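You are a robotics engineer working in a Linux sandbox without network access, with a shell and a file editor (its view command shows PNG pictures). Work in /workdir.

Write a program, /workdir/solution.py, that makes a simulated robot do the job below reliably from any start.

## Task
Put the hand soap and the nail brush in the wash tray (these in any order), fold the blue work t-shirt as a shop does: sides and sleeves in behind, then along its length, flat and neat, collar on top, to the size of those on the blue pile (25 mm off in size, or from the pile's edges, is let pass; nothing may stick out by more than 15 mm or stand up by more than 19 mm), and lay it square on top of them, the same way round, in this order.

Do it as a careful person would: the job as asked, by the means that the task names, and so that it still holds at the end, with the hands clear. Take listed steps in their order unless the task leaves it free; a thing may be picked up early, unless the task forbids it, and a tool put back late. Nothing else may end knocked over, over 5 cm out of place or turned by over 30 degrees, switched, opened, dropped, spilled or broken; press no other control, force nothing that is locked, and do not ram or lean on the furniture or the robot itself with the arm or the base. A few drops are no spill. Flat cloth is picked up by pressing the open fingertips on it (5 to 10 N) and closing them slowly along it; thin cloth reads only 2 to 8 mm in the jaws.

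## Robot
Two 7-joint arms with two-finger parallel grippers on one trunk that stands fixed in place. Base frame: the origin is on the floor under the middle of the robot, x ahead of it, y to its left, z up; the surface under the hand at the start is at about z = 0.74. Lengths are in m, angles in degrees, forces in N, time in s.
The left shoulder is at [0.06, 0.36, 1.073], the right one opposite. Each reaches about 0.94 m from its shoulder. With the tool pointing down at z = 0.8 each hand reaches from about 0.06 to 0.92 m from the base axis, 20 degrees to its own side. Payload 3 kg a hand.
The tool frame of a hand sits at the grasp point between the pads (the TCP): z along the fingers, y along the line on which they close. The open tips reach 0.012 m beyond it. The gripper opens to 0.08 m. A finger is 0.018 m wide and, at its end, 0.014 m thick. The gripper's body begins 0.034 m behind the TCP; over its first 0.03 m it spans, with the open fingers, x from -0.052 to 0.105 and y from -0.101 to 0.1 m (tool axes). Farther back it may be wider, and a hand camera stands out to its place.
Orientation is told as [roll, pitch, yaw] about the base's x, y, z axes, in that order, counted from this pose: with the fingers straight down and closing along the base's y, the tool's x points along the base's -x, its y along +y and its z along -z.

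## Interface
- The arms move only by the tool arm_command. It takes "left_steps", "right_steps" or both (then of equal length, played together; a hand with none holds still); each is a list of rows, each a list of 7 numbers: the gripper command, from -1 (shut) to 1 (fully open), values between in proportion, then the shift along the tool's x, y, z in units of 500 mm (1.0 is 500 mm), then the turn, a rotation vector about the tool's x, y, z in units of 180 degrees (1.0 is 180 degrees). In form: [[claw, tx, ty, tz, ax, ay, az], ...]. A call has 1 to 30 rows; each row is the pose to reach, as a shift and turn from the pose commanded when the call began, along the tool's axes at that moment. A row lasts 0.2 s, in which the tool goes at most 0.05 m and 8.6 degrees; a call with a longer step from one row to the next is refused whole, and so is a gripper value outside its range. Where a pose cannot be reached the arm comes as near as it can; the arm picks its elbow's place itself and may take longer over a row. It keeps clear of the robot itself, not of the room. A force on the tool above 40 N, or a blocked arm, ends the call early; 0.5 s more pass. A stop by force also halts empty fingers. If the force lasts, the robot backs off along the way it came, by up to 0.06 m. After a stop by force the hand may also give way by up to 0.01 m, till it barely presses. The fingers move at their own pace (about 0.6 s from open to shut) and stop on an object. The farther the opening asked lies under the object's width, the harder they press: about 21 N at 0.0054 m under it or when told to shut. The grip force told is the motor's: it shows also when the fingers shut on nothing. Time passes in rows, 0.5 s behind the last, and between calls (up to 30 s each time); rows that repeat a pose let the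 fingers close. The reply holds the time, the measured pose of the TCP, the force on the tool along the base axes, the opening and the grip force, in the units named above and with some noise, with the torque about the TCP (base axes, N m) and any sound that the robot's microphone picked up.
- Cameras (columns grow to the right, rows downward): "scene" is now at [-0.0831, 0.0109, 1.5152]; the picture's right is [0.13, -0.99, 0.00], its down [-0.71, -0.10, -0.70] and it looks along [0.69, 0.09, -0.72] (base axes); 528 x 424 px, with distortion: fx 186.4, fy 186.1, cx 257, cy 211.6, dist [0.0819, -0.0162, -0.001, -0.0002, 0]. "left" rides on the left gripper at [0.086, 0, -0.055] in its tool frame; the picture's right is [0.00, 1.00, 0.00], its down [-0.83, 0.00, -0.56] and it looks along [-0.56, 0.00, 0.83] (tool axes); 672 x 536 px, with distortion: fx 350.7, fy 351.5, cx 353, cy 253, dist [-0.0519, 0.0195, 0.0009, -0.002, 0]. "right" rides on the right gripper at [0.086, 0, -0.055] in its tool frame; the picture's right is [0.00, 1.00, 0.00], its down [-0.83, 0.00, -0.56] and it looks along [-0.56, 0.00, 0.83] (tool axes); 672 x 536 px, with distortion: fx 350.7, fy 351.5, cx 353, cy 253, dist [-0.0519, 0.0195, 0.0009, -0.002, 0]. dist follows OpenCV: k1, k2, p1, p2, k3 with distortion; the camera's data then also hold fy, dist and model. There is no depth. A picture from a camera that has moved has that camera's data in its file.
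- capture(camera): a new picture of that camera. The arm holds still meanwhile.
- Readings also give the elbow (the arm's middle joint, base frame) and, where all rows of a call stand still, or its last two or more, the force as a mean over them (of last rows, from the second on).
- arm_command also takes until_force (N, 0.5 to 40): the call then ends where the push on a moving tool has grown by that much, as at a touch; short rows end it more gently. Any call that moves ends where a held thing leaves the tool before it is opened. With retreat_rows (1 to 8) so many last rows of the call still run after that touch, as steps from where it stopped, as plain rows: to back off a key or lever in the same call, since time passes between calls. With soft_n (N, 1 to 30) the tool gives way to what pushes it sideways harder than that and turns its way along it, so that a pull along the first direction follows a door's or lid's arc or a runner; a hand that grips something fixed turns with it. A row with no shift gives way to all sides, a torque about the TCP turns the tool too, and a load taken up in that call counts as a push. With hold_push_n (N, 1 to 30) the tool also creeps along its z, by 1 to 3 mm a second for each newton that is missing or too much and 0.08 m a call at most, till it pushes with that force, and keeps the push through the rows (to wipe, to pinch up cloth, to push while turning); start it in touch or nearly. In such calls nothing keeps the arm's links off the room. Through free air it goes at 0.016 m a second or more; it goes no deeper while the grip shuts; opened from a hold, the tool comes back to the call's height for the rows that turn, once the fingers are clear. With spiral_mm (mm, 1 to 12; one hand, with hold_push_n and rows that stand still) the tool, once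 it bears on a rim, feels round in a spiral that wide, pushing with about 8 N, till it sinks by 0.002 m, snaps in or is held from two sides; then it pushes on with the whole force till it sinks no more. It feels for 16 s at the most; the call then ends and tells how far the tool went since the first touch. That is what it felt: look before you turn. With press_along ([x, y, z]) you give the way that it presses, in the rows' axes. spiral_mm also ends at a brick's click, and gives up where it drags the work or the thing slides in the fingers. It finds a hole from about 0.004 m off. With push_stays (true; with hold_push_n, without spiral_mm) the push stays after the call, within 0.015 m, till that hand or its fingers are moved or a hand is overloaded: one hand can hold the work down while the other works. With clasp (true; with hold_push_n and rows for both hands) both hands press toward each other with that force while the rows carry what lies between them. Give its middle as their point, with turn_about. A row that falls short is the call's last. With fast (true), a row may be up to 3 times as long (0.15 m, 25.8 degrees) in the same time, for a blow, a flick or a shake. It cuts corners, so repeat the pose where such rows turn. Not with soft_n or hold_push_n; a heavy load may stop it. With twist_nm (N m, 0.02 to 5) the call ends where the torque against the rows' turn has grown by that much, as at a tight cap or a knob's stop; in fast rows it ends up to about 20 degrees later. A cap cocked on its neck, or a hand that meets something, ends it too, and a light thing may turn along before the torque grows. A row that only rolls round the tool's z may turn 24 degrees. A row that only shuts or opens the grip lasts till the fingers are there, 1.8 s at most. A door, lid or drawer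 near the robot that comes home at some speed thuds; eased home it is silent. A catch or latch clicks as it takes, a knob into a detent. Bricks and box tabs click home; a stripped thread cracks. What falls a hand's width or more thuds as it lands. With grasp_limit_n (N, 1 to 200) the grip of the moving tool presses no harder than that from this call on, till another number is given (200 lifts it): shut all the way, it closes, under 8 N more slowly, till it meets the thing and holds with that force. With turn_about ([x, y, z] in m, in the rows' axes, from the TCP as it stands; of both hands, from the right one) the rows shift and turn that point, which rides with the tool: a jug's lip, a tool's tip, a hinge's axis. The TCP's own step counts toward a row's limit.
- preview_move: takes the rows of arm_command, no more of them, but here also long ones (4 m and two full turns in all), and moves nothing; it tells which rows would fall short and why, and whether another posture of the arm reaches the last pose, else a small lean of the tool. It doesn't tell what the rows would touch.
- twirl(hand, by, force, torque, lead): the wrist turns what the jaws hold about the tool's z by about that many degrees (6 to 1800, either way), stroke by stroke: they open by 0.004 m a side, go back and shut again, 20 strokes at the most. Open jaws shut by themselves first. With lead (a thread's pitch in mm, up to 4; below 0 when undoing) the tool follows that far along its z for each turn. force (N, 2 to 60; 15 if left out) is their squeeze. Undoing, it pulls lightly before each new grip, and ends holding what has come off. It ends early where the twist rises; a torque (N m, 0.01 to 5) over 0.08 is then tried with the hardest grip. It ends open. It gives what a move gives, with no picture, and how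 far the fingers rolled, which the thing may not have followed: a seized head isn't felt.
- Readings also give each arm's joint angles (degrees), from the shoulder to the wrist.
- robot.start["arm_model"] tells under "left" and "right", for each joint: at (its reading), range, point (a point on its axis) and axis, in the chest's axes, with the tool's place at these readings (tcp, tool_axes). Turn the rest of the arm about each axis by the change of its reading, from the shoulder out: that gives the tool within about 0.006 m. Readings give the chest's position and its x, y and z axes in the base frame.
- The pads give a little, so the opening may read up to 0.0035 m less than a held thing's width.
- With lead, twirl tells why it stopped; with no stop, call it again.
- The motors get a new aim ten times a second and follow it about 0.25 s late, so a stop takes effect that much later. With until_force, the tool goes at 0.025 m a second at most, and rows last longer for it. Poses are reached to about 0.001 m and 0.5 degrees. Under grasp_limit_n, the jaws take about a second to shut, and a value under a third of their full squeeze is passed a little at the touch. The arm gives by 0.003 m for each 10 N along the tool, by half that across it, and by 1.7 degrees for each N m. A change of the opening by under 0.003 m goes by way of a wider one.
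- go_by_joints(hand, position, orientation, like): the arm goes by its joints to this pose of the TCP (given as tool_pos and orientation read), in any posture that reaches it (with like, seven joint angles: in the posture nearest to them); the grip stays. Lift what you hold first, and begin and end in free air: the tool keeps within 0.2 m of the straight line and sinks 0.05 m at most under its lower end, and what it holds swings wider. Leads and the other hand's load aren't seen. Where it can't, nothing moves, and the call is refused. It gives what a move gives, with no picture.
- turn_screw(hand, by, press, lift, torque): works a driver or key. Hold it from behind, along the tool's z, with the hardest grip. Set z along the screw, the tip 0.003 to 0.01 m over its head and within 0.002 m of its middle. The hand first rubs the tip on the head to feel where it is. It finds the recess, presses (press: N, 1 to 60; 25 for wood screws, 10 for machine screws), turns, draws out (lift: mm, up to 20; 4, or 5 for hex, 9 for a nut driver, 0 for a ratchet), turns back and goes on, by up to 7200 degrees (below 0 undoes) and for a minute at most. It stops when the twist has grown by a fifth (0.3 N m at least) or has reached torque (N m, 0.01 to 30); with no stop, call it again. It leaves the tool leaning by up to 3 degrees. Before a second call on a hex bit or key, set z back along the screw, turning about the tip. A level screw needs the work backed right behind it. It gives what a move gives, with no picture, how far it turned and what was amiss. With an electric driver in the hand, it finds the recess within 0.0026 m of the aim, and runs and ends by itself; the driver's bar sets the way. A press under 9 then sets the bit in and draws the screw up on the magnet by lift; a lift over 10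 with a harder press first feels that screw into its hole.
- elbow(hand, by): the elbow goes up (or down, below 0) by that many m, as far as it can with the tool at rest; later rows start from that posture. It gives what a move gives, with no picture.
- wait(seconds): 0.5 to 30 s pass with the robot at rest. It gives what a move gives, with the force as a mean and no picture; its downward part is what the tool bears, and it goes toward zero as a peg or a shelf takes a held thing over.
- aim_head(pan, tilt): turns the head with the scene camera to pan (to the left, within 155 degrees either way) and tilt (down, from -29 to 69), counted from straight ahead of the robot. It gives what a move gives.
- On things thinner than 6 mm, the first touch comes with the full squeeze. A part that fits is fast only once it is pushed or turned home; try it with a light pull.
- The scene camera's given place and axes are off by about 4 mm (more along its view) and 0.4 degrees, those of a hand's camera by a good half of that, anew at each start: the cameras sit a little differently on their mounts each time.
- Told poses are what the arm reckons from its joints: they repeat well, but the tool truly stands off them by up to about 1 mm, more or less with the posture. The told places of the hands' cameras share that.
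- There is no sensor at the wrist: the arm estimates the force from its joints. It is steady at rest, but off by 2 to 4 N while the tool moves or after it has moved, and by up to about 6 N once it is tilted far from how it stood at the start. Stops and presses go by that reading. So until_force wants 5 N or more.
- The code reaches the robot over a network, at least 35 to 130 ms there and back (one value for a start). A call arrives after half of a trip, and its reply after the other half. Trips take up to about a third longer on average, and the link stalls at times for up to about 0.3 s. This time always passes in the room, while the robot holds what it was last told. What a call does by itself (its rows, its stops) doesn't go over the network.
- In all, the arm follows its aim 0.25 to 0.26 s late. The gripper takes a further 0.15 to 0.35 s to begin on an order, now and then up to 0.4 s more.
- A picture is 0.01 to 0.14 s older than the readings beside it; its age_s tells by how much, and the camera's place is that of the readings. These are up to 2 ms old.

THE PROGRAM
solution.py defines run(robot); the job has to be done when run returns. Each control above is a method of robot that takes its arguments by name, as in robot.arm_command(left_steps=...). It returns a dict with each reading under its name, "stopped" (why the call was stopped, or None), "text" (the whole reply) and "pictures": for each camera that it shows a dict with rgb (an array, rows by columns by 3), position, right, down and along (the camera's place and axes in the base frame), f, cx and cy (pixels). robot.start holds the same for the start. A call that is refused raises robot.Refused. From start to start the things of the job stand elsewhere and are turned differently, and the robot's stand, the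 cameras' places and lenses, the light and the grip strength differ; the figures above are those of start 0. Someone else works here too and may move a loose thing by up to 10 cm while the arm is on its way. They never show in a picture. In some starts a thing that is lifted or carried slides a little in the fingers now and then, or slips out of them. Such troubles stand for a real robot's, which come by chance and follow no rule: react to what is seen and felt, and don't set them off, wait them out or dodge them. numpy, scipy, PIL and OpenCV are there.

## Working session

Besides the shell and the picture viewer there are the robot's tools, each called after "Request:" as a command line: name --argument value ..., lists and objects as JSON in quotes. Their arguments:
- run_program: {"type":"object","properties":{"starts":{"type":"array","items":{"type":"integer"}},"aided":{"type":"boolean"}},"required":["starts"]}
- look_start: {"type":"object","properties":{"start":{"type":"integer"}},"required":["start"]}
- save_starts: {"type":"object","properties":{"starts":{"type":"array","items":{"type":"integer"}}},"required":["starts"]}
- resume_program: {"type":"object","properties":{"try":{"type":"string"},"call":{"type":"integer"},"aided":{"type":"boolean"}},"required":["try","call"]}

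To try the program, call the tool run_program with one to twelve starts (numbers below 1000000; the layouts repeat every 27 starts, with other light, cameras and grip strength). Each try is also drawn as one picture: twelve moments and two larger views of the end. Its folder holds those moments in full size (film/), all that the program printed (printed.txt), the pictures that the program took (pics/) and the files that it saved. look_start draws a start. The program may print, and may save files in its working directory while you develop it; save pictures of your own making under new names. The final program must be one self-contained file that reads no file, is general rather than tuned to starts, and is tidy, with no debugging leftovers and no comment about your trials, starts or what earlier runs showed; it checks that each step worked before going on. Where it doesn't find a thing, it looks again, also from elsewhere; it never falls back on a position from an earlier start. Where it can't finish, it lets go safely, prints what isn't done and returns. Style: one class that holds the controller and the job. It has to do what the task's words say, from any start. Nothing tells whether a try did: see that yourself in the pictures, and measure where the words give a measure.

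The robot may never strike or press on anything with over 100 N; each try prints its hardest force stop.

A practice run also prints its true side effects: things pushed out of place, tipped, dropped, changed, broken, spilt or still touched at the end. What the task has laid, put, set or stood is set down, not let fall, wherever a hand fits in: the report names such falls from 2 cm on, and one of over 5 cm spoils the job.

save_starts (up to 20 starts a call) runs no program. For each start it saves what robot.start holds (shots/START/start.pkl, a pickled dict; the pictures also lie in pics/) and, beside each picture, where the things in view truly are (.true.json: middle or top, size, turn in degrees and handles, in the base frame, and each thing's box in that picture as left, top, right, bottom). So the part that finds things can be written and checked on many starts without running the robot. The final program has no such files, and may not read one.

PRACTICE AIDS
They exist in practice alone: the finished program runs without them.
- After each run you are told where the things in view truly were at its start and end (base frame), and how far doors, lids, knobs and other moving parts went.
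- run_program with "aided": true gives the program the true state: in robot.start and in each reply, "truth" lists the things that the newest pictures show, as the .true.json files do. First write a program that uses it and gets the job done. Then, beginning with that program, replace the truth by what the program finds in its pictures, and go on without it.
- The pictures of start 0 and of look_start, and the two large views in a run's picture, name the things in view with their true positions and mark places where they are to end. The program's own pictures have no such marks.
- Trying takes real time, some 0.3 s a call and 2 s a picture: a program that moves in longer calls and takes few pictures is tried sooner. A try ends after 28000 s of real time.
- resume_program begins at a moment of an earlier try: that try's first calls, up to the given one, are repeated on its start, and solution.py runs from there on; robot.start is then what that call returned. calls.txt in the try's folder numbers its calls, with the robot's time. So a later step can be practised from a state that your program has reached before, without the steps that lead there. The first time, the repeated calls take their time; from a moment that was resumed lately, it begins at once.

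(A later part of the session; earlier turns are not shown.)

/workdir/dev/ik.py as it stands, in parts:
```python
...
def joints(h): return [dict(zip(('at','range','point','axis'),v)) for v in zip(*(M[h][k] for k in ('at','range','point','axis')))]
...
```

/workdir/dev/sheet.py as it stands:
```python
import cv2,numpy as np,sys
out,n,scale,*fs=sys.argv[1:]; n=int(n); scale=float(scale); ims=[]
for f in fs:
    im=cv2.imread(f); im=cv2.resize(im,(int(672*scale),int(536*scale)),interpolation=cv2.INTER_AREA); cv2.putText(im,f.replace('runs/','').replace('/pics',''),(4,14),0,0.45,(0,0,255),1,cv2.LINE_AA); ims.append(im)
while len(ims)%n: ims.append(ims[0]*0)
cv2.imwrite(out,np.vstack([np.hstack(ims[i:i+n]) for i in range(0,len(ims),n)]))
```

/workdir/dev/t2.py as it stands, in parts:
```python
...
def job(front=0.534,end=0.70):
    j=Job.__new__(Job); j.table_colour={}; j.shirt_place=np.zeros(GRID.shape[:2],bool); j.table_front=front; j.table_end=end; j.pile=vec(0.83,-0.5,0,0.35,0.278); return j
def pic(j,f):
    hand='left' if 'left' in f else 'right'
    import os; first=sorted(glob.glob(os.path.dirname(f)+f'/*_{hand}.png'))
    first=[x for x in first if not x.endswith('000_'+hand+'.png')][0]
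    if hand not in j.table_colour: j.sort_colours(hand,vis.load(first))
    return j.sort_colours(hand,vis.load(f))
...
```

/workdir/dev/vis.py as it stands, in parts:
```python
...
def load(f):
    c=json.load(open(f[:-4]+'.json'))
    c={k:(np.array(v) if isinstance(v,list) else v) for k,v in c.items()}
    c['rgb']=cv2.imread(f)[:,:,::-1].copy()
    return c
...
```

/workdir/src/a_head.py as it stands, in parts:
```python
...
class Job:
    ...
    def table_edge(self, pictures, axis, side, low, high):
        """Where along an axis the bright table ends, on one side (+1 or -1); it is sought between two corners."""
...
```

```bash
cd /workdir; for d in runs/039_* runs/038_*; do grep -h -i "stop" $d/log.txt | grep -v "by 8\|by 6\|by 14\|grew\|grown" | cut -c1-330 | sed "s#^#${d:5} #"; done | head -40; grep -n -B3 -A2 -i "40" runs/039_start111/log.txt | grep -i -B3 -A2 "force" | tail -30 | cut -c1-300; cat dev/devjob.py
```

```text
039_start104 #10 t=20.4 r=34 stow>carry {'until_force': 6} STOP stopped in row 2 (left hand): the force on the tool changed by as much
039_start104         TEXT left joints allow a turn about the tool's z of: [150.0, -230.0] | stopped in row 2 (left hand): the force on the tool changed by as much as was asked; the commanded pose now lies on the row's line, as far along as the tool got
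039_start104 #23 t=41.8 r=70 stow>carry {'until_force': 6} STOP stopped in row 2 (right hand): the force on the tool changed by as muc
039_start104         TEXT right joints allow a turn about the tool's z of: [230.0, -170.0] | stopped in row 2 (right hand): the force on the tool changed by as much as was asked; the commanded pose now lies on the row's line, as far along as the tool got
039_start104 #33 t=62.1 r=104 stow>carry {'until_force': 6} STOP stopped in row 2 (left hand): the force on the tool changed by as much
039_start104         TEXT left joints allow a turn about the tool's z of: [160.0, -240.0] | stopped in row 2 (left hand): the force on the tool changed by as much as was asked; the commanded pose now lies on the row's line, as far along as the tool got
039_start104 #136 t=279.6 r=1665 fold_and_stack>check_stack {'until_force': 14} STOP stopped in row 3 (right hand): the force on the tool changed by as muc
039_start104         TEXT right joints allow a turn about the tool's z of: [310.0, -100.0] | stopped in row 3 (right hand): the force on the tool changed by as much as was asked; the commanded pose now lies on the row's line, as far along as the tool got
039_start104 #159 t=324.2 r=1938 return_pile>shove  STOP stopped in row 11 (right hand): the force on the tool passed its limit
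039_start104         TEXT right joints allow a turn about the tool's z of: [180.0, -250.0] | stops so far: 1, the hardest at 40 N | stopped in row 11 (right hand): the force on the tool passed its limit at 40 N (the readings are from after the stop); the commanded pose is now the measured one
039_start104 #166 t=339.1 r=1996 return_pile>shove  STOP stopped in row 10 (right hand): the force on the tool passed its limit
039_start104         TEXT right joints allow a turn about the tool's z of: [170.0, -260.0] | stops so far: 2, the hardest at 40 N | stopped in row 10 (right hand): the force on the tool passed its limit at 40 N (the readings are from after the stop); the commanded pose is now the measured one
039_start105 #13 t=19.3 r=42 stow>carry {'until_force': 6} STOP stopped in row 2 (right hand): the force on the tool changed by as muc
039_start105         TEXT right joints allow a turn about the tool's z of: [220.0, -180.0] | stopped in row 2 (right hand): the force on the tool changed by as much as was asked; the commanded pose now lies on the row's line, as far along as the tool got
039_start105 #23 t=39.7 r=76 stow>carry {'until_force': 6} STOP stopped in row 2 (left hand): the force on the tool changed by as much
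039_start105         TEXT left joints allow a turn about the tool's z of: [150.0, -230.0] | stopped in row 2 (left hand): the force on the tool changed by as much as was asked; the commanded pose now lies on the row's line, as far along as the tool got
039_start105 #47 t=79.8 r=138 stow>carry {'until_force': 6} STOP stopped in row 2 (right hand): the force on the tool changed by as muc
039_start105         TEXT right joints allow a turn about the tool's z of: [230.0, -180.0] | stopped in row 2 (right hand): the force on the tool changed by as much as was asked; the commanded pose now lies on the row's line, as far along as the tool got
039_start105 #57 t=100.7 r=177 stow>carry {'until_force': 6} STOP stopped in row 2 (left hand): the force on the tool changed by as much
039_start105         TEXT left joints allow a turn about the tool's z of: [160.0, -240.0] | stopped in row 2 (left hand): the force on the tool changed by as much as was asked; the commanded pose now lies on the row's line, as far along as the tool got
039_start105 #110 t=216.2 r=1201 fold_sides>let_go  STOP stopped in row 2 (right hand): the force on the tool passed its limit 
039_start105         TEXT left joints allow a turn about the tool's z of: [110.0, -240.0] | right joints allow a turn about the tool's z of: [190.0, -150.0] | stops so far: 1, the hardest at 40 N | stopped in row 2 (right hand): the force on the tool passed its limit at 40 N (the readings are from after the stop); the commanded pose is now t
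039_start105 #152 t=315.3 r=1841 fold_and_stack>check_stack {'until_force': 8} STOP stopped in row 3 (right hand): the force on the tool changed by as muc
039_start105         TEXT right joints allow a turn about the tool's z of: [170.0, -220.0] | stops so far: 1, the hardest at 40 N | stopped in row 3 (right hand): the force on the tool changed by as much as was asked; the commanded pose now lies on the row's line, as far along as the tool got
039_start105 #156 t=323.3 r=1892 fold_and_stack>check_stack {'until_force': 8} STOP stopped in row 3 (right hand): the force on the tool changed by as muc
039_start105         TEXT right joints allow a turn about the tool's z of: [290.0, -130.0] | stops so far: 1, the hardest at 40 N | stopped in row 3 (right hand): the force on the tool changed by as much as was asked; the commanded pose now lies on the row's line, as far along as the tool got
039_start105 #160 t=329.6 r=1942 fold_and_stack>check_stack {'until_force': 8} STOP stopped in row 3 (right hand): the force on the tool changed by as muc
039_start105         TEXT right joints allow a turn about the tool's z of: [300.0, -110.0] | stops so far: 1, the hardest at 40 N | stopped in row 3 (right hand): the force on the tool changed by as much as was asked; the commanded pose now lies on the row's line, as far along as the tool got
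039_start105 #164 t=337.4 r=1995 fold_and_stack>check_stack {'until_force': 8} STOP stopped in row 3 (right hand): the force on the tool changed by as muc
039_start105         TEXT right joints allow a turn about the tool's z of: [180.0, -200.0] | stops so far: 1, the hardest at 40 N | stopped in row 3 (right hand): the force on the tool changed by as much as was asked; the commanded pose now lies on the row's line, as far along as the tool got
039_start105 #177 t=356.4 r=2050 return_pile>shove  STOP stopped in row 4 (right hand): the force on the tool passed its limit 
039_start105         TEXT right joints allow a turn about the tool's z of: [80.0, -340.0] | stops so far: 2, the hardest at 40 N | stopped in row 4 (right hand): the force on the tool passed its limit at 40 N (the readings are from after the stop); the commanded pose is now the measured one
039_start106 #10 t=18.2 r=35 stow>carry {'until_force': 6} STOP stopped in row 2 (left hand): the force on the tool changed by as much
039_start106         TEXT left joints allow a turn about the tool's z of: [140.0, -240.0] | stopped in row 2 (left hand): the force on the tool changed by as much as was asked; the commanded pose now lies on the row's line, as far along as the tool got
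039_start106 #20 t=39.3 r=74 stow>carry {'until_force': 6} STOP stopped in row 2 (left hand): the force on the tool changed by as much
039_start106         TEXT left joints allow a turn about the tool's z of: [150.0, -250.0] | stopped in row 2 (left hand): the force on the tool changed by as much as was asked; the commanded pose now lies on the row's line, as far along as the tool got
039_start106 #105 t=225.1 r=1590 lay_on_pile>sweep  STOP stopped in row 21 (right hand): the arm was blocked (forearm on someth
039_start106         TEXT left joints allow a turn about the tool's z of: [230.0, -110.0] | right joints allow a turn about the tool's z of: [320.0, -80.0] | the right forearm leant on something, up to 14 N | stops so far: 1 | stopped in row 21 (right hand): the arm was blocked (forearm on something outside); the commanded pose is now the me
039_start106 #108 t=227.3 r=1625 lay_on_pile>let_go  STOP stopped in row 3 (right hand): the arm was blocked; the commanded pose
039_start106         TEXT left joints allow a turn about the tool's z of: [230.0, -110.0] | right joints allow a turn about the tool's z of: [320.0, -80.0] | the right forearm leant on something, up to 33 N | stops so far: 2 | stopped in row 3 (right hand): the arm was blocked; the commanded pose is now the measured one
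--
212-      r [ 0.803 -0.039  0.851] [90.  2.  1.] op 0.0399 F [-2.4, -1.0, -1.5] 
213-#91 t=181.7 r=1235 find_shirt>raise_hands  
--
240-#102 t=203.3 r=1268 fetch_pile>shove {'until_force': 8} 
241-      r [ 0.741 -0.725  0.755] [78.  0. -0.] op 0.0799 F [-0.3, 2.1, 0.2] 
242-#103 t=207.9 r=1276 fetch_pile>shove  
--
325-#138 pic scene
326-#139 t=284.5 r=1815 fold_and_stack>check_stack  
327-      r [ 0.554 -0.505  0.839] [127.   0.  -0.] op 0.0195 F [-0.5, 0.1, -1.6] 
328:#140 t=287.1 r=1845 fold_and_stack>check_stack {'until_force': 8} STOP stopped in row 3 (right hand): the force on the tool changed by as muc
329-      r [ 0.555 -0.505  0.801] [127.   0.  -0.] op 0.0195 F [-1.2, -1.0, 3.1]  OFF [ 0.001 -0.001  0.006  0.308  0.14  -0.02 ]
330:        q [-20.7, 23.7, 3.8, 133.4, -3.9, 22.9, -140.4]
331-        TEXT right joints allow a turn about the tool's z of: [300.0, -110.0] | stopped in row 3 (right hand): the force on the tool changed by as much as was asked; the commanded pose now lies on the row's line, as far along as the tool got
332-#141 t=288.5 r=1859 fold_and_stack>check_stack  
--
--
387-#166 t=338.5 r=2067 return_pile>shove  
388-      r [ 0.459 -0.457  0.786] [ 2. 10.  1.] op 0.0799 F [-1.8, -0.4, -0.4] 
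389-      l [0.499 0.522 1.082] [-45.  -0.   0.] op 0.0261 F [0.7, -1.2, 1.8] 
390:#167 t=340.3 r=2072 return_pile>shove {'until_force': 8} 
391-      r [ 0.459 -0.457  0.756] [ 2. 10.  1.] op 0.0799 F [-0.5, -1.0, -1.0] 
392:#168 t=344.6 r=2140 return_pile>shove  
393-      r [ 0.64  -0.426  0.756] [-13.  10.  -2.] op 0.0799 F [-2.3, -0.9, -1.4] 
394-#169 t=346.2 r=2150 return_pile>shove  
--
416-#180 t=372.2 r=2214 slide_tray>shove {'until_force': 8} 
417-      l [0.687 0.749 0.758] [-90.   0.   1.] op 0.0799 F [0.5, -1.8, 0.0] 
418-#181 t=376.8 r=2219 slide_tray>shove  


import time, traceback, json
np.set_printoptions(suppress=True, precision=3, linewidth=200)
T0 = time.time()


def note(*a):
    with open("log.txt", "a") as f:
        print(*a, file=f)


class Dev(Job):
    calls = 0

    def __init__(self, robot):
        if "clock" not in robot.start:
            robot.start = robot.wait(seconds=0.5)
        super().__init__(robot)
        for h in HANDS:
            o = self.opening(h)
            self.gap[h] = 0 if o < 0.02 else WIDE if o > 0.07 else o

    def play(self, rows, **options):
        goal = {h: r[-1][0] for h, r in rows.items()}
        ok = super().play(rows, **options)
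        self.calls += (len(next(iter(rows.values()))) + 29) // 30
        s = self.state
        who = [f.name for f in traceback.extract_stack()[:-1] if f.name not in ("play", "move", "travel", "run", "<module>") and "runpy" not in f.filename]
        note(f"#{self.calls} t={s['clock']:.1f} r={time.time()-T0:.0f}", ">".join(who[-2:]), options or "", "STOP " + str(s["stopped"])[:70] if s["stopped"] else "")
        for h in rows:
            m = self.measured(h, self.aim[h][3]); e = m - goal[h]
            off = f" OFF {e}" if np.linalg.norm(e[:3]) > 0.004 or np.abs(e[3:]).max() > 2 else ""
            note("     ", h[0], m[:3], m[3:].round(), "op", self.opening(h), "F", s[h + "_force"], off)
            if s["stopped"] or "OFF" in off: note("        q", s[h + "_joint angles"])
        t = [l for l in s["text"].split("\n") if not l.startswith(("left_", "right_", "clock", "chest", "head"))]
        if s["stopped"] or "out of reach" in s["text"] or any(np.linalg.norm(self.measured(h, 0)[:3] - goal[h][:3]) > 0.02 for h in rows): note("        TEXT", " | ".join(t)[:600])
        return ok

    def look(self, hand):
        p = self.snap(hand)
        return self.sort_colours(hand, dict(p))

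    def snap(self, cam):
        s = self.robot.capture(camera=cam); self.calls += 1
        t = s.get("truth"); t = (t["things"] if isinstance(t, dict) else t) or []
        sh = [x for x in t if x["name"] == "blue work t-shirt" and "own_corners" in x]
        note(f"#{self.calls} pic {cam}", {k: sh[0][k] for k in ("own_corners", "neck", "top_z")} if sh else "")
        for x in t:
            if x["name"] == "folded blue t-shirt" and x["centre"][2] > 0.76: note("      true pile", x["centre"], x["yaw"] + 90)
        return s["pictures"][cam]

    def spot(self, picture, name):
        b = super().spot(picture, name)
        note("   spot", name, b)
        return b


def guarded(job, *steps):
    try:
        for step in steps:
            step()
    except Exception:
        note(traceback.format_exc()); print(traceback.format_exc()[-300:])
```

```bash
cd /workdir; grep -c "leant" runs/03[5-9]_*/log.txt | grep -v ":0"; grep -h -B8 -A1 "leant" runs/039_start106/log.txt | cut -c1-200; cat > tmp/x.py <<'EOF'
import glob,re
for f in sorted(glob.glob('runs/03[7-9]_*/log.txt')):
    L=open(f).read().split('\n')
    for i,l in enumerate(L):
        if l.startswith('#') and 'STOP' in l and 'changed by' not in l and 'left the' not in l:
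            k=i-1
            while not L[k].startswith('#'): k-=1
            print(f[5:-8],l.split('STOP')[0].split(' ',3)[3],l.split('stopped in')[-1][:50]); print('    from',L[k+1].strip()[:60],' to',L[i+1].strip()[:150]); print('   ',L[i+2].strip()[:80])
EOF
python tmp/x.py
```

```text
runs/039_start106/log.txt:2
      r [ 0.799 -0.278  1.148] [135.  19.  46.] op 0.0078 F [0.1, 3.8, -3.9] 
#104 pic scene {'own_corners': [[0.755, -0.185, 0.845], [0.805, -0.248, 0.827], [0.772, -0.219, 0.938], [0.815, -0.24, 0.942]], 'neck': [0.815, -0.186, 0.848], 'top_z': 1.162}
      true pile [0.63, -0.327, 0.769] 36.0
#105 t=225.1 r=1590 lay_on_pile>sweep  STOP stopped in row 21 (right hand): the arm was blocked (forearm on someth
      l [ 0.459 -0.361  0.813] [-66.  40.   7.] op 0.0078 F [0.1, -0.8, 0.1]  OFF [0.005 0.003 0.004 0.986 0.421 0.919]
        q [78.7, 75.9, -24.7, 44.3, -18.9, 57.2, 17.5]
      r [ 0.532 -0.465  0.813] [133.  13.  41.] op 0.0078 F [2.4, 4.0, -2.4]  OFF [ 0.004  0.005  0.004 -0.087  0.245  0.329]
        q [-96.1, 59.9, 63.7, 136.0, -24.2, 31.1, -150.5]
        TEXT left joints allow a turn about the tool's z of: [230.0, -110.0] | right joints allow a turn about the tool's z of: [320.0, -80.0] | the right forearm leant on something, up to 14 N | stop
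#106 pic scene {'own_corners': [[0.707, -0.206, 0.786], [0.776, -0.299, 0.788], [0.667, -0.308, 0.791], [0.691, -0.323, 0.809]], 'neck': [0.756, -0.248, 0.781], 'top_z': 0.83}
--
#107 t=226.3 r=1612 let_go>grip  
      l [ 0.459 -0.361  0.814] [-66.  40.   7.] op 0.0258 F [-0.4, 0.3, -0.1] 
      r [ 0.532 -0.465  0.813] [133.  13.  41.] op 0.0258 F [3.8, 2.3, -1.9] 
#108 t=227.3 r=1625 lay_on_pile>let_go  STOP stopped in row 3 (right hand): the arm was blocked; the commanded pose
      l [ 0.451 -0.364  0.82 ] [-66.  40.   6.] op 0.0258 F [-2.1, 0.5, 1.1]  OFF [ 0.02   0.002 -0.084 -0.038 -0.014 -0.267]
        q [79.7, 74.4, -24.7, 46.3, -19.3, 56.9, 18.0]
      r [ 0.531 -0.47   0.817] [133.  13.  40.] op 0.0258 F [2.2, 3.3, -3.1]  OFF [ 0.008  0.024 -0.086  0.246 -0.046 -0.288]
        q [-96.9, 59.6, 64.3, 135.9, -24.1, 31.9, -150.7]
        TEXT left joints allow a turn about the tool's z of: [230.0, -110.0] | right joints allow a turn about the tool's z of: [320.0, -80.0] | the right forearm leant on something, up to 33 N | stop
#109 t=230.8 r=1655 check_stack>check_stack  
037_start13 return_pile>shove    row 16 (right hand): the force on the tool passed
    from r [ 0.465 -0.45   0.756] [ 3. 10.  1.] op 0.0799 F [1.8, -1.  to r [ 0.61  -0.433  0.756] [-2. 10. -0.] op 0.0799 F [-0.1, -1.6, 1.3]  OFF [-0.057 -0.004  0.001  1.979  0.113  0.243]
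    q [21.2, 37.9, -22.6, 125.1, 55.1, 15.3, -47.0]
037_start18 pick>grip    row 1 (right hand): the force on the tool passed 
    from r [ 0.607 -0.279  0.759] [81. -0. -0.] op 0.05 F [-0.7, 0.3,  to r [ 0.607 -0.279  0.759] [81. -0. -0.] op 0.0314 F [-1.4, -0.7, -0.2]
    q [3.2, 33.8, 4.6, 124.1, -6.8, 22.5, -67.8]
037_start19 return_pile>shove    row 8 (right hand): the force on the tool passed 
    from r [ 0.606 -0.147  0.755] [-55.   8. -11.] op 0.0801 F [-2.6,  to r [ 0.647 -0.189  0.754] [-61.   7. -12.] op 0.0801 F [-2.3, 0.3, 2.3]  OFF [-0.136  0.2   -0.001 32.676  7.48   2.116]
    q [32.3, 41.5, -14.4, 112.5, -9.4, 25.4, 90.7]
037_start25 return_pile>shove    row 13 (right hand): the force on the tool passed
    from r [ 0.47  -0.501  0.755] [ 9. 10.  2.] op 0.0798 F [0.6, 0.0  to r [ 0.585 -0.488  0.757] [11.  9.  2.] op 0.0798 F [-0.4, 0.4, 1.7]  OFF [-0.075 -0.009  0.001 -2.21  -0.255 -0.745]
    q [16.3, 36.7, -24.2, 126.7, 60.5, 18.5, -71.1]
038_start9 fetch_pile>drag_pile    row 7 (right hand): the force on the tool passed 
    from r [ 0.795 -0.542  0.801] [-33.  10.  -7.] op 0.0796 F [0.7,   to r [ 0.794 -0.542  0.791] [-33.  10.  -7.] op 0.0796 F [2.2, -0.9, 2.5]  OFF [-0.001 -0.     0.005 -0.147  0.068 -0.08 ]
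    q [-18.4, 53.7, 6.0, 82.1, -15.2, 33.6, 29.1]
039_start104 return_pile>shove    row 11 (right hand): the force on the tool passed
    from r [ 0.46  -0.487  0.754] [-5. 10. -1.] op 0.08 F [-1.1, -0.5  to r [ 0.547 -0.487  0.753] [-9. 10. -2.] op 0.08 F [-3.5, 1.9, 5.7]  OFF [-0.079  0.003 -0.002  3.305 -0.223  0.417]
    q [1.7, 31.5, -8.8, 135.5, 46.8, 5.3, -43.3]
039_start104 return_pile>shove    row 10 (right hand): the force on the tool passed
    from r [ 0.534 -0.466  0.756] [-6. 10. -1.] op 0.08 F [-0.9, -0.1  to r [ 0.609 -0.461  0.757] [-11.  10.  -1.] op 0.08 F [-1.5, 2.0, 2.2]  OFF [-0.023  0.002  0.002  1.164 -0.26   0.761]
    q [-8.6, 34.0, -1.0, 128.8, 5.9, 7.6, -4.4]
039_start105 fold_sides>let_go    row 2 (right hand): the force on the tool passed 
    from l [0.789 0.566 0.763] [-90.   0.   0.] op 0.0403 F [1.4, -2.  to l [0.789 0.566 0.763] [-90.   0.   0.] op 0.0403 F [1.1, 0.2, 0.9]  OFF [-0.02   0.001 -0.089 -0.1    0.2    0.1  ]
    q [-13.6, 62.4, -3.3, 66.5, 3.6, 51.0, -107.5]
039_start105 return_pile>shove    row 4 (right hand): the force on the tool passed 
    from r [ 0.564 -0.167  0.754] [-54.   8. -11.] op 0.08 F [-0.9, -  to r [ 0.571 -0.175  0.754] [-54.   8. -11.] op 0.08 F [-2.2, -2.2, -1.3]  OFF [-0.171  0.231 -0.001 26.955  6.028  2.5  ]
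    q [32.5, 33.9, -11.6, 126.9, -24.0, 17.9, 99.8]
039_start106 lay_on_pile>sweep    row 21 (right hand): the arm was blocked (forearm
    from true pile [0.63, -0.327, 0.769] 36.0  to l [ 0.459 -0.361  0.813] [-66.  40.   7.] op 0.0078 F [0.1, -0.8, 0.1]  OFF [0.005 0.003 0.004 0.986 0.421 0.919]
    q [78.7, 75.9, -24.7, 44.3, -18.9, 57.2, 17.5]
039_start106 lay_on_pile>let_go    row 3 (right hand): the arm was blocked; the comm
    from l [ 0.459 -0.361  0.814] [-66.  40.   7.] op 0.0258 F [-0.4,  to l [ 0.451 -0.364  0.82 ] [-66.  40.   6.] op 0.0258 F [-2.1, 0.5, 1.1]  OFF [ 0.02   0.002 -0.084 -0.038 -0.014 -0.267]
    q [79.7, 74.4, -24.7, 46.3, -19.3, 56.9, 18.0]
039_start120 return_pile>shove    row 4 (right hand): the force on the tool passed 
    from r [ 0.612 -0.144  0.754] [-53.   9. -11.] op 0.0798 F [-0.8,  to r [ 0.619 -0.154  0.754] [-53.   8. -11.] op 0.0798 F [-0.7, 1.0, 1.2]  OFF [-0.15   0.161 -0.001 27.335  6.061  2.652]
    q [30.8, 38.9, -9.5, 116.3, -19.9, 23.0, 94.6]
039_start123 return_pile>shove    row 5 (right hand): the force on the tool passed 
    from r [ 0.604 -0.146  0.754] [-52.   9. -11.] op 0.0798 F [-0.8,  to r [ 0.613 -0.156  0.754] [-52.   9. -11.] op 0.0798 F [-0.4, 1.5, 0.0]  OFF [-0.168  0.192 -0.001 32.758  7.411  2.805]
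    q [30.7, 38.3, -9.4, 117.7, -21.2, 22.2, 95.1]
039_start126 return_pile>shove    row 5 (right hand): the force on the tool passed 
    from r [ 0.6   -0.149  0.754] [-52.   9. -11.] op 0.0799 F [-1.5,  to r [ 0.614 -0.165  0.754] [-53.   9. -11.] op 0.0799 F [-0.9, -0.2, -0.8]  OFF [-0.146  0.154 -0.002 25.149  5.564  2.19 ]
    q [31.9, 38.3, -11.2, 118.2, -19.0, 21.8, 93.6]
```

```bash
cd /workdir; python dev/sheet.py tmp/a.png 3 0.95 $(ls runs/039_start106/pics/*_scene.png | tail -n 10 | head -5) runs/039_start106/pics/003_right.png; grep -h -A6 "lay_on_pile>\|lift_by_cross_fold>" runs/039_start106/log.txt runs/037_start25/log.txt | grep "^#.*>\|  q \|  r " | cut -c1-150 | tail -60; grep -n "def fk\|def elbow" dev/*.py | head
```

```text
#98 t=207.1 r=1263 lift_by_cross_fold>pinch  
      r [0.626 0.235 0.771] [-1. 24. -0.] op 0.0799 F [1.7, -1.3, -1.5] 
#99 t=208.3 r=1275 lift_by_cross_fold>pinch  
      r [0.626 0.235 0.759] [-1. 24. -0.] op 0.0799 F [3.0, -0.9, 2.2]  OFF [ 0.002  0.002  0.004 -0.172  0.001  0.116]
        q [43.0, 72.3, 10.6, 53.5, -40.5, 43.9, 72.6]
#100 t=211.0 r=1331 pinch>grip  
      r [0.626 0.236 0.76 ] [-0. 24. -0.] op 0.0085 F [2.9, -1.2, 1.3]  OFF [0.002 0.002 0.004 0.107 0.001 0.139]
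#101 t=214.8 r=1401 lift_by_cross_fold>sweep  
      r [ 0.68 -0.11  1.15] [43. 12. 23.] op 0.0082 F [2.3, 2.8, -3.2] 
#103 t=220.2 r=1494 lay_on_pile>sweep  
      r [ 0.799 -0.278  1.148] [135.  19.  46.] op 0.0078 F [0.1, 3.8, -3.9] 
#105 t=225.1 r=1590 lay_on_pile>sweep  STOP stopped in row 21 (right hand): the arm was blocked (forearm on someth
        q [78.7, 75.9, -24.7, 44.3, -18.9, 57.2, 17.5]
      r [ 0.532 -0.465  0.813] [133.  13.  41.] op 0.0078 F [2.4, 4.0, -2.4]  OFF [ 0.004  0.005  0.004 -0.087  0.245  0.329]
        q [-96.1, 59.9, 63.7, 136.0, -24.2, 31.1, -150.5]
#108 t=227.3 r=1625 lay_on_pile>let_go  STOP stopped in row 3 (right hand): the arm was blocked; the commanded pose
        q [79.7, 74.4, -24.7, 46.3, -19.3, 56.9, 18.0]
      r [ 0.531 -0.47   0.817] [133.  13.  40.] op 0.0258 F [2.2, 3.3, -3.1]  OFF [ 0.008  0.024 -0.086  0.246 -0.046 -0.288]
        q [-96.9, 59.6, 64.3, 135.9, -24.1, 31.9, -150.7]
#109 t=230.8 r=1655 check_stack>check_stack  
#106 t=226.0 r=1619 lift_by_cross_fold>pinch  
      r [0.611 0.225 0.772] [-1. 24. -0.] op 0.0802 F [1.9, -0.3, 1.7] 
#107 t=227.2 r=1637 lift_by_cross_fold>pinch  
      r [0.612 0.225 0.76 ] [-1. 24. -1.] op 0.0802 F [2.0, -0.7, 7.1]  OFF [ 0.001  0.001  0.004 -0.088  0.194 -0.322]
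        q [50.4, 66.7, -2.5, 63.6, -27.6, 37.4, 71.1]
#108 t=232.8 r=1869 pinch>grip  
      r [0.612 0.225 0.76 ] [-1. 24. -0.] op 0.0068 F [1.1, 0.6, 7.0]  OFF [ 0.001  0.001  0.004 -0.002  0.202  0.09 ]
#109 t=236.8 r=2047 lift_by_cross_fold>sweep  
      r [ 0.677 -0.113  1.151] [43. 12. 22.] op 0.0065 F [1.2, 1.6, 0.8] 
#111 t=242.1 r=2229 lay_on_pile>sweep  
      r [ 0.805 -0.286  1.149] [135.  19.  46.] op 0.0065 F [0.6, 1.8, -1.4] 
#113 t=247.0 r=2390 lay_on_pile>sweep  
      r [ 0.535 -0.478  0.809] [133.  13.  40.] op 0.0065 F [0.3, 3.4, 1.9] 
#115 t=248.2 r=2420 let_go>grip  
#116 t=249.8 r=2442 lay_on_pile>let_go  
      r [ 0.526 -0.507  0.899] [133.  13.  40.] op 0.0255 F [0.2, 1.1, -0.1] 
#117 t=253.4 r=2446 wrapped>fold_and_stack  
      r [ 0.45  -0.434  1.05 ] [60. -0.  0.] op 0.0255 F [0.7, 0.3, 1.1] 
#118 t=256.2 r=2451 look_over>raise_hands  
dev/ik.py:6:def fk(h,q):
```

View /workdir/tmp/a.png

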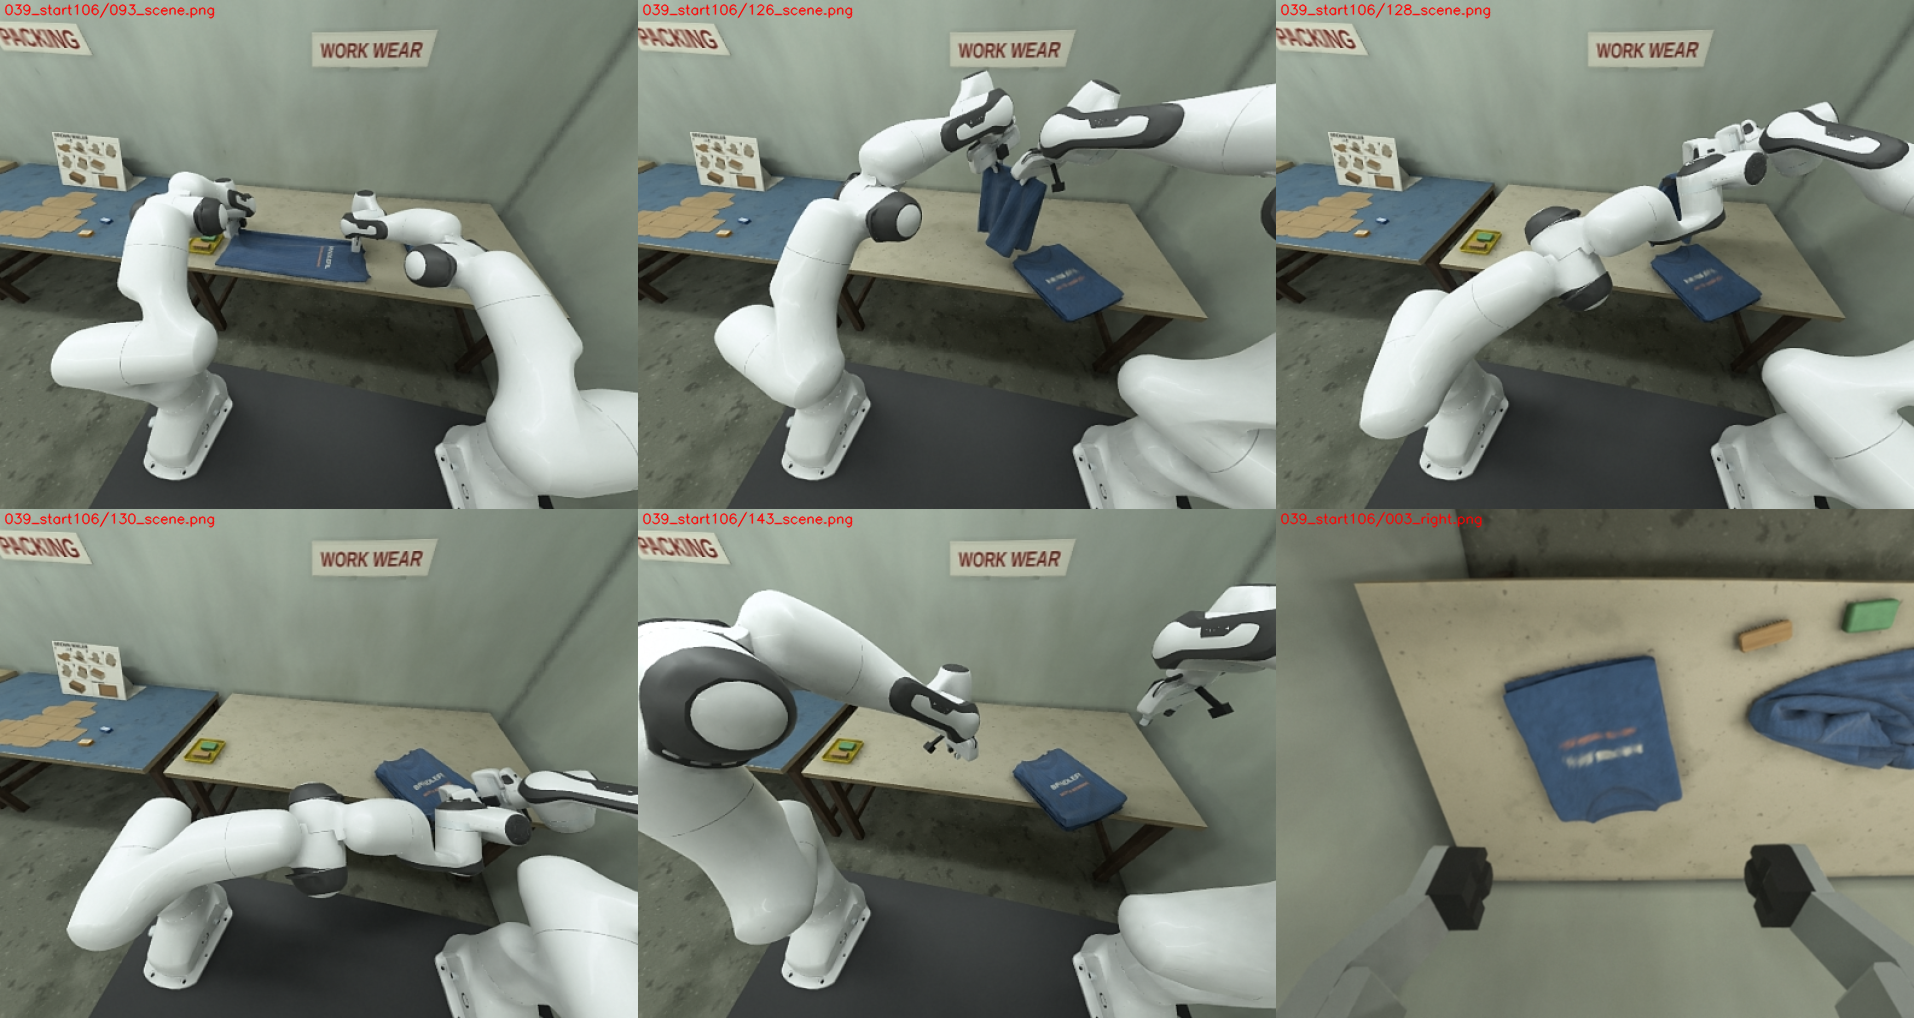

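```bash
cd /workdir; cat dev/ik.py; cat > tmp/x.py <<'EOF'
import sys,pickle; sys.path.insert(0,'dev')
from t2 import *
from scipy.spatial.transform import Rotation as R
s=pickle.load(open('shots/0/start.pkl','rb')); m=s['arm_model']['right']; 
J=m['joints'] if 'joints' in m else m
print(m.keys() if isinstance(m,dict) else type(m))
def pts(q):
    Rm=np.eye(3); t=np.zeros(3); out=[]
    for jn,a in zip(J,q):
        p=Rm@np.array(jn['point'])+t; ax=Rm@np.array(jn['axis']); out.append(p+[0,0,1.0728])
        r=R.from_rotvec(np.radians(a-jn['at'])*ax).as_matrix(); Rm=r@Rm; t=r@(t-p)+p
    return np.array(out)
print(pts([-96.1, 59.9, 63.7, 136.0, -24.2, 31.1, -150.5]))
for d in ('039_start106','039_start105','039_start104','039_start107'):
    j=job(); p=pic(j,f'runs/{d}/pics/003_right.png'); print(d,j.table_edge([p],1,-1,(0.56,-0.95),(0.64,-0.6)))
EOF
python tmp/x.py; grep -h -A6 "lay_on_pile>" runs/03[5-9]*/log.txt | grep "  q " | cut -c1-150 | head -30
```

```text
import sys,pickle; sys.path.insert(0,'/workdir/dev')
from t2 import *
from scipy.optimize import least_squares
S=pickle.load(open('/workdir/shots/0/start.pkl','rb')); M=S['arm_model']; CH=np.array(S['chest position'])
def joints(h): return [dict(zip(('at','range','point','axis'),v)) for v in zip(*(M[h][k] for k in ('at','range','point','axis')))]
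def fk(h,q):
    R=np.eye(3); t=np.zeros(3)
    for j,a in zip(joints(h),q):
        r=Rotation.from_rotvec(np.radians(a-j['at'])*np.array(j['axis'])).as_matrix(); p=np.array(j['point'])
        t=t+R@(p-r@p); R=R@r
    return R@np.array(M[h]['tcp'])+t+CH, R@np.array(M[h]['tool_axes']).T
def ik(h,p,q0,q3):
    def f(q):
        x,A=fk(h,q); return np.r_[(x-p[:3])*5,turn_between(A,axes_of(p)),(q[2]-q3)/60]
    r=least_squares(f,q0); return r.x.round(),round(r.cost,5)
if __name__=='__main__':
    print([j['range'] for j in joints('right')])
    for hd in (31,35):
      for pitch in (30,45):
        for sw in (0,-10):
            pile=vec(0.621,-0.337,hd); m=from_frame(pile,0.015-PILE_BEHIND,-0.072)
            t=Rotation.from_euler("yz",(-pitch,hd+sw),degrees=True)*Rotation.from_euler("zx",(90,24),degrees=True)
            p=vec(*m,0.809,*angles_of(t,hd+90))
            print(hd,pitch,sw,*[ik('right',p,[-50,30,30,130,50,45,-200],q3)[0][[0,4,5,6]] for q3 in (0,20,35)])
    print(fk('right',S['right_joint angles']))
    for m,z,hd,ps in (((0.69,0.1),1.03,-75,(15,-10)),((0.68,-0.08),1.15,-45,(20,5)),((0.72,-0.07),1.15,-45,(25,-5)),((0.73,-0.06),1.15,-45,(25,-12)),((0.72,-0.18),1.16,-5,(42,25)),((0.74,-0.17),1.16,-5,(45,15))):
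        k=Job.across(vec(*m),z,hd,ps); print(m,ps,k['left'][3:].round(),round(spare_reach('left',k['left']),3),ik('right',k['right'],[0,10,20,110,10,50,-40],15))
dict_keys(['at', 'range', 'point', 'axis', 'slides', 'tcp', 'tool_axes'])
        q [71.0, 62.6, 0.7, 51.6, -45.7, 67.4, 25.0]
        q [-63.3, 15.9, 31.8, 132.7, 50.1, 57.6, -205.4]
        q [76.7, 62.5, -12.0, 52.3, -33.9, 62.8, 19.4]
        q [-63.4, 11.7, 30.8, 133.3, 53.2, 59.2, -203.6]
        q [78.6, 63.3, -14.0, 52.7, -32.6, 63.2, 21.8]
        q [-63.0, 16.1, 31.2, 132.3, 50.0, 57.8, -205.9]
        q [72.5, 70.4, -14.4, 45.4, -31.7, 62.4, 20.7]
        q [-163.9, -27.6, 140.4, 124.8, 75.6, 68.5, -208.8]
        q [75.9, 71.4, -15.7, 45.3, -30.5, 61.3, 20.3]
        q [78.9, 64.0, -15.5, 51.5, -31.0, 63.6, 20.7]
        q [-61.6, 15.3, 29.7, 132.8, 51.7, 57.2, -205.7]
        q [77.0, 64.1, -11.8, 50.3, -34.0, 64.9, 21.2]
        q [-62.4, 15.9, 30.5, 132.5, 51.4, 56.7, -205.7]
        q [74.6, 71.3, -14.3, 44.5, -31.5, 60.2, 18.4]
        q [77.8, 60.0, -14.0, 51.8, -31.9, 64.5, 17.0]
        q [-112.7, 73.6, 84.7, 132.4, -39.3, 56.7, -134.8]
        q [75.9, 71.4, -16.2, 46.5, -27.6, 59.5, 19.8]
        q [78.9, 63.4, -16.0, 52.6, -28.2, 62.1, 19.9]
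        q [-68.1, 13.2, 38.7, 132.6, 41.9, 54.9, -192.5]
        q [73.9, 70.8, -12.7, 46.8, -31.6, 58.3, 19.0]
        q [76.9, 59.4, -12.4, 54.4, -31.9, 62.5, 17.8]
        q [77.1, 61.0, -12.3, 51.2, -31.5, 65.7, 19.2]
        q [52.0, 73.0, 48.3, 45.3, -87.4, 82.4, 28.1]
        q [-61.1, 12.6, 31.9, 131.7, 42.8, 56.2, -192.8]
        q [78.9, 63.0, -17.4, 52.1, -27.1, 61.1, 17.2]
        q [-76.6, 14.5, 47.2, 133.0, 40.0, 52.9, -189.4]
        q [75.5, 72.1, -15.3, 45.0, -29.0, 60.7, 20.4]
        q [78.5, 64.1, -15.0, 51.5, -29.5, 63.2, 20.7]
        q [-62.6, 12.3, 33.6, 132.1, 41.9, 56.6, -193.5]
        q [79.0, 64.0, -16.3, 52.1, -27.6, 62.0, 19.4]Traceback (most recent call last):
  File "/workdir/tmp/x.py", line 13, in <module>
    print(pts([-96.1, 59.9, 63.7, 136.0, -24.2, 31.1, -150.5]))
          ~~~^^^^^^^^^^^^^^^^^^^^^^^^^^^^^^^^^^^^^^^^^^^^^^^^^
  File "/workdir/tmp/x.py", line 10, in pts
    p=Rm@np.array(jn['point'])+t; ax=Rm@np.array(jn['axis']); out.append(p+[0,0,1.0728])
                  ~~^^^^^^^^^
TypeError: string indices must be integers, not 'str'
```

```bash
cd /workdir; cat >> dev/ik.py <<'EOF'
def pts(h,q):
    R=np.eye(3); t=np.zeros(3); out=[]
    for j,a in zip(joints(h),q):
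        r=Rotation.from_rotvec(np.radians(a-j['at'])*np.array(j['axis'])).as_matrix(); p=np.array(j['point'])
        out.append(R@p+t+CH); t=t+R@(p-r@p); R=R@r
    return np.array(out)
EOF
cat > tmp/x.py <<'EOF'
import sys,pickle; sys.path.insert(0,'dev')
from ik import *
for q in ([-96.1, 59.9, 63.7, 136.0, -24.2, 31.1, -150.5],[-63.3, 15.9, 31.8, 132.7, 50.1, 57.6, -205.4],[-112.7, 73.6, 84.7, 132.4, -39.3, 56.7, -134.8]): print(pts('right',q)[[3,4,6]].ravel())
print([j['range'] for j in joints('right')])
for d in ('039_start106','039_start105','039_start104','039_start107'):
    j=job(); p=pic(j,f'runs/{d}/pics/003_right.png'); print(d,j.table_edge([p],1,-1,(0.56,-0.95),(0.66,-0.7)))
EOF
python tmp/x.py; for f in runs/03[7-9]*/log.txt; do echo ${f:5:14} $(awk '/lay_on_pile>/{on=1} /check_stack|fold_and_stack|look_over/{on=0} on&&/^      r /{r=1;next} on&&r&&/  q /{print} {r=0}' $f | tr -s ' ' | cut -c1-60); done; grep -h -A3 "go_by\|unwind" runs/039_start106/log.txt | head
```

```text
[ 0.102 -0.658  1.2    0.405 -0.573  0.965  0.511 -0.53   0.887]
[ 0.168 -0.478  1.358  0.427 -0.596  1.087  0.496 -0.58   0.968]
[ 0.018 -0.673  1.155  0.399 -0.637  1.069  0.505 -0.574  1.005]
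[[-164.0, 164.0], [-99.0, 99.0], [-164.0, 164.0], [6.0, 174.0], [-164.0, 164.0], [-33.0, 179.0], [-209.0, 119.0]]
039_start106 -0.8019999999999998
039_start105 -0.8999999999999999
039_start104 -0.9119999999999999
039_start107 -0.8979999999999999
037_start12/lo
037_start13/lo
037_start14/lo
037_start15/lo
037_start16/lo
037_start17/lo
037_start18/lo
037_start19/lo
037_start20/lo
037_start21/lo
037_start22/lo
037_start25/lo
038_start0/log
038_start1/log
038_start10/lo
038_start11/lo
038_start2/log
038_start3/log
038_start4/log
038_start5/log
038_start6/log
038_start7/log
038_start8/log
038_start9/log
039_start104/l
039_start105/l
039_start106/l q [-96.1, 59.9, 63.7, 136.0, -24.2, 31.1, -150.5] q [-96.9, 59.6, 64.3, 135.9, -24.1, 31.9, -150.7]
039_start107/l
039_start108/l
039_start111/l
039_start114/l
039_start117/l
039_start120/l
039_start123/l
039_start126/l
039_start127/l
```

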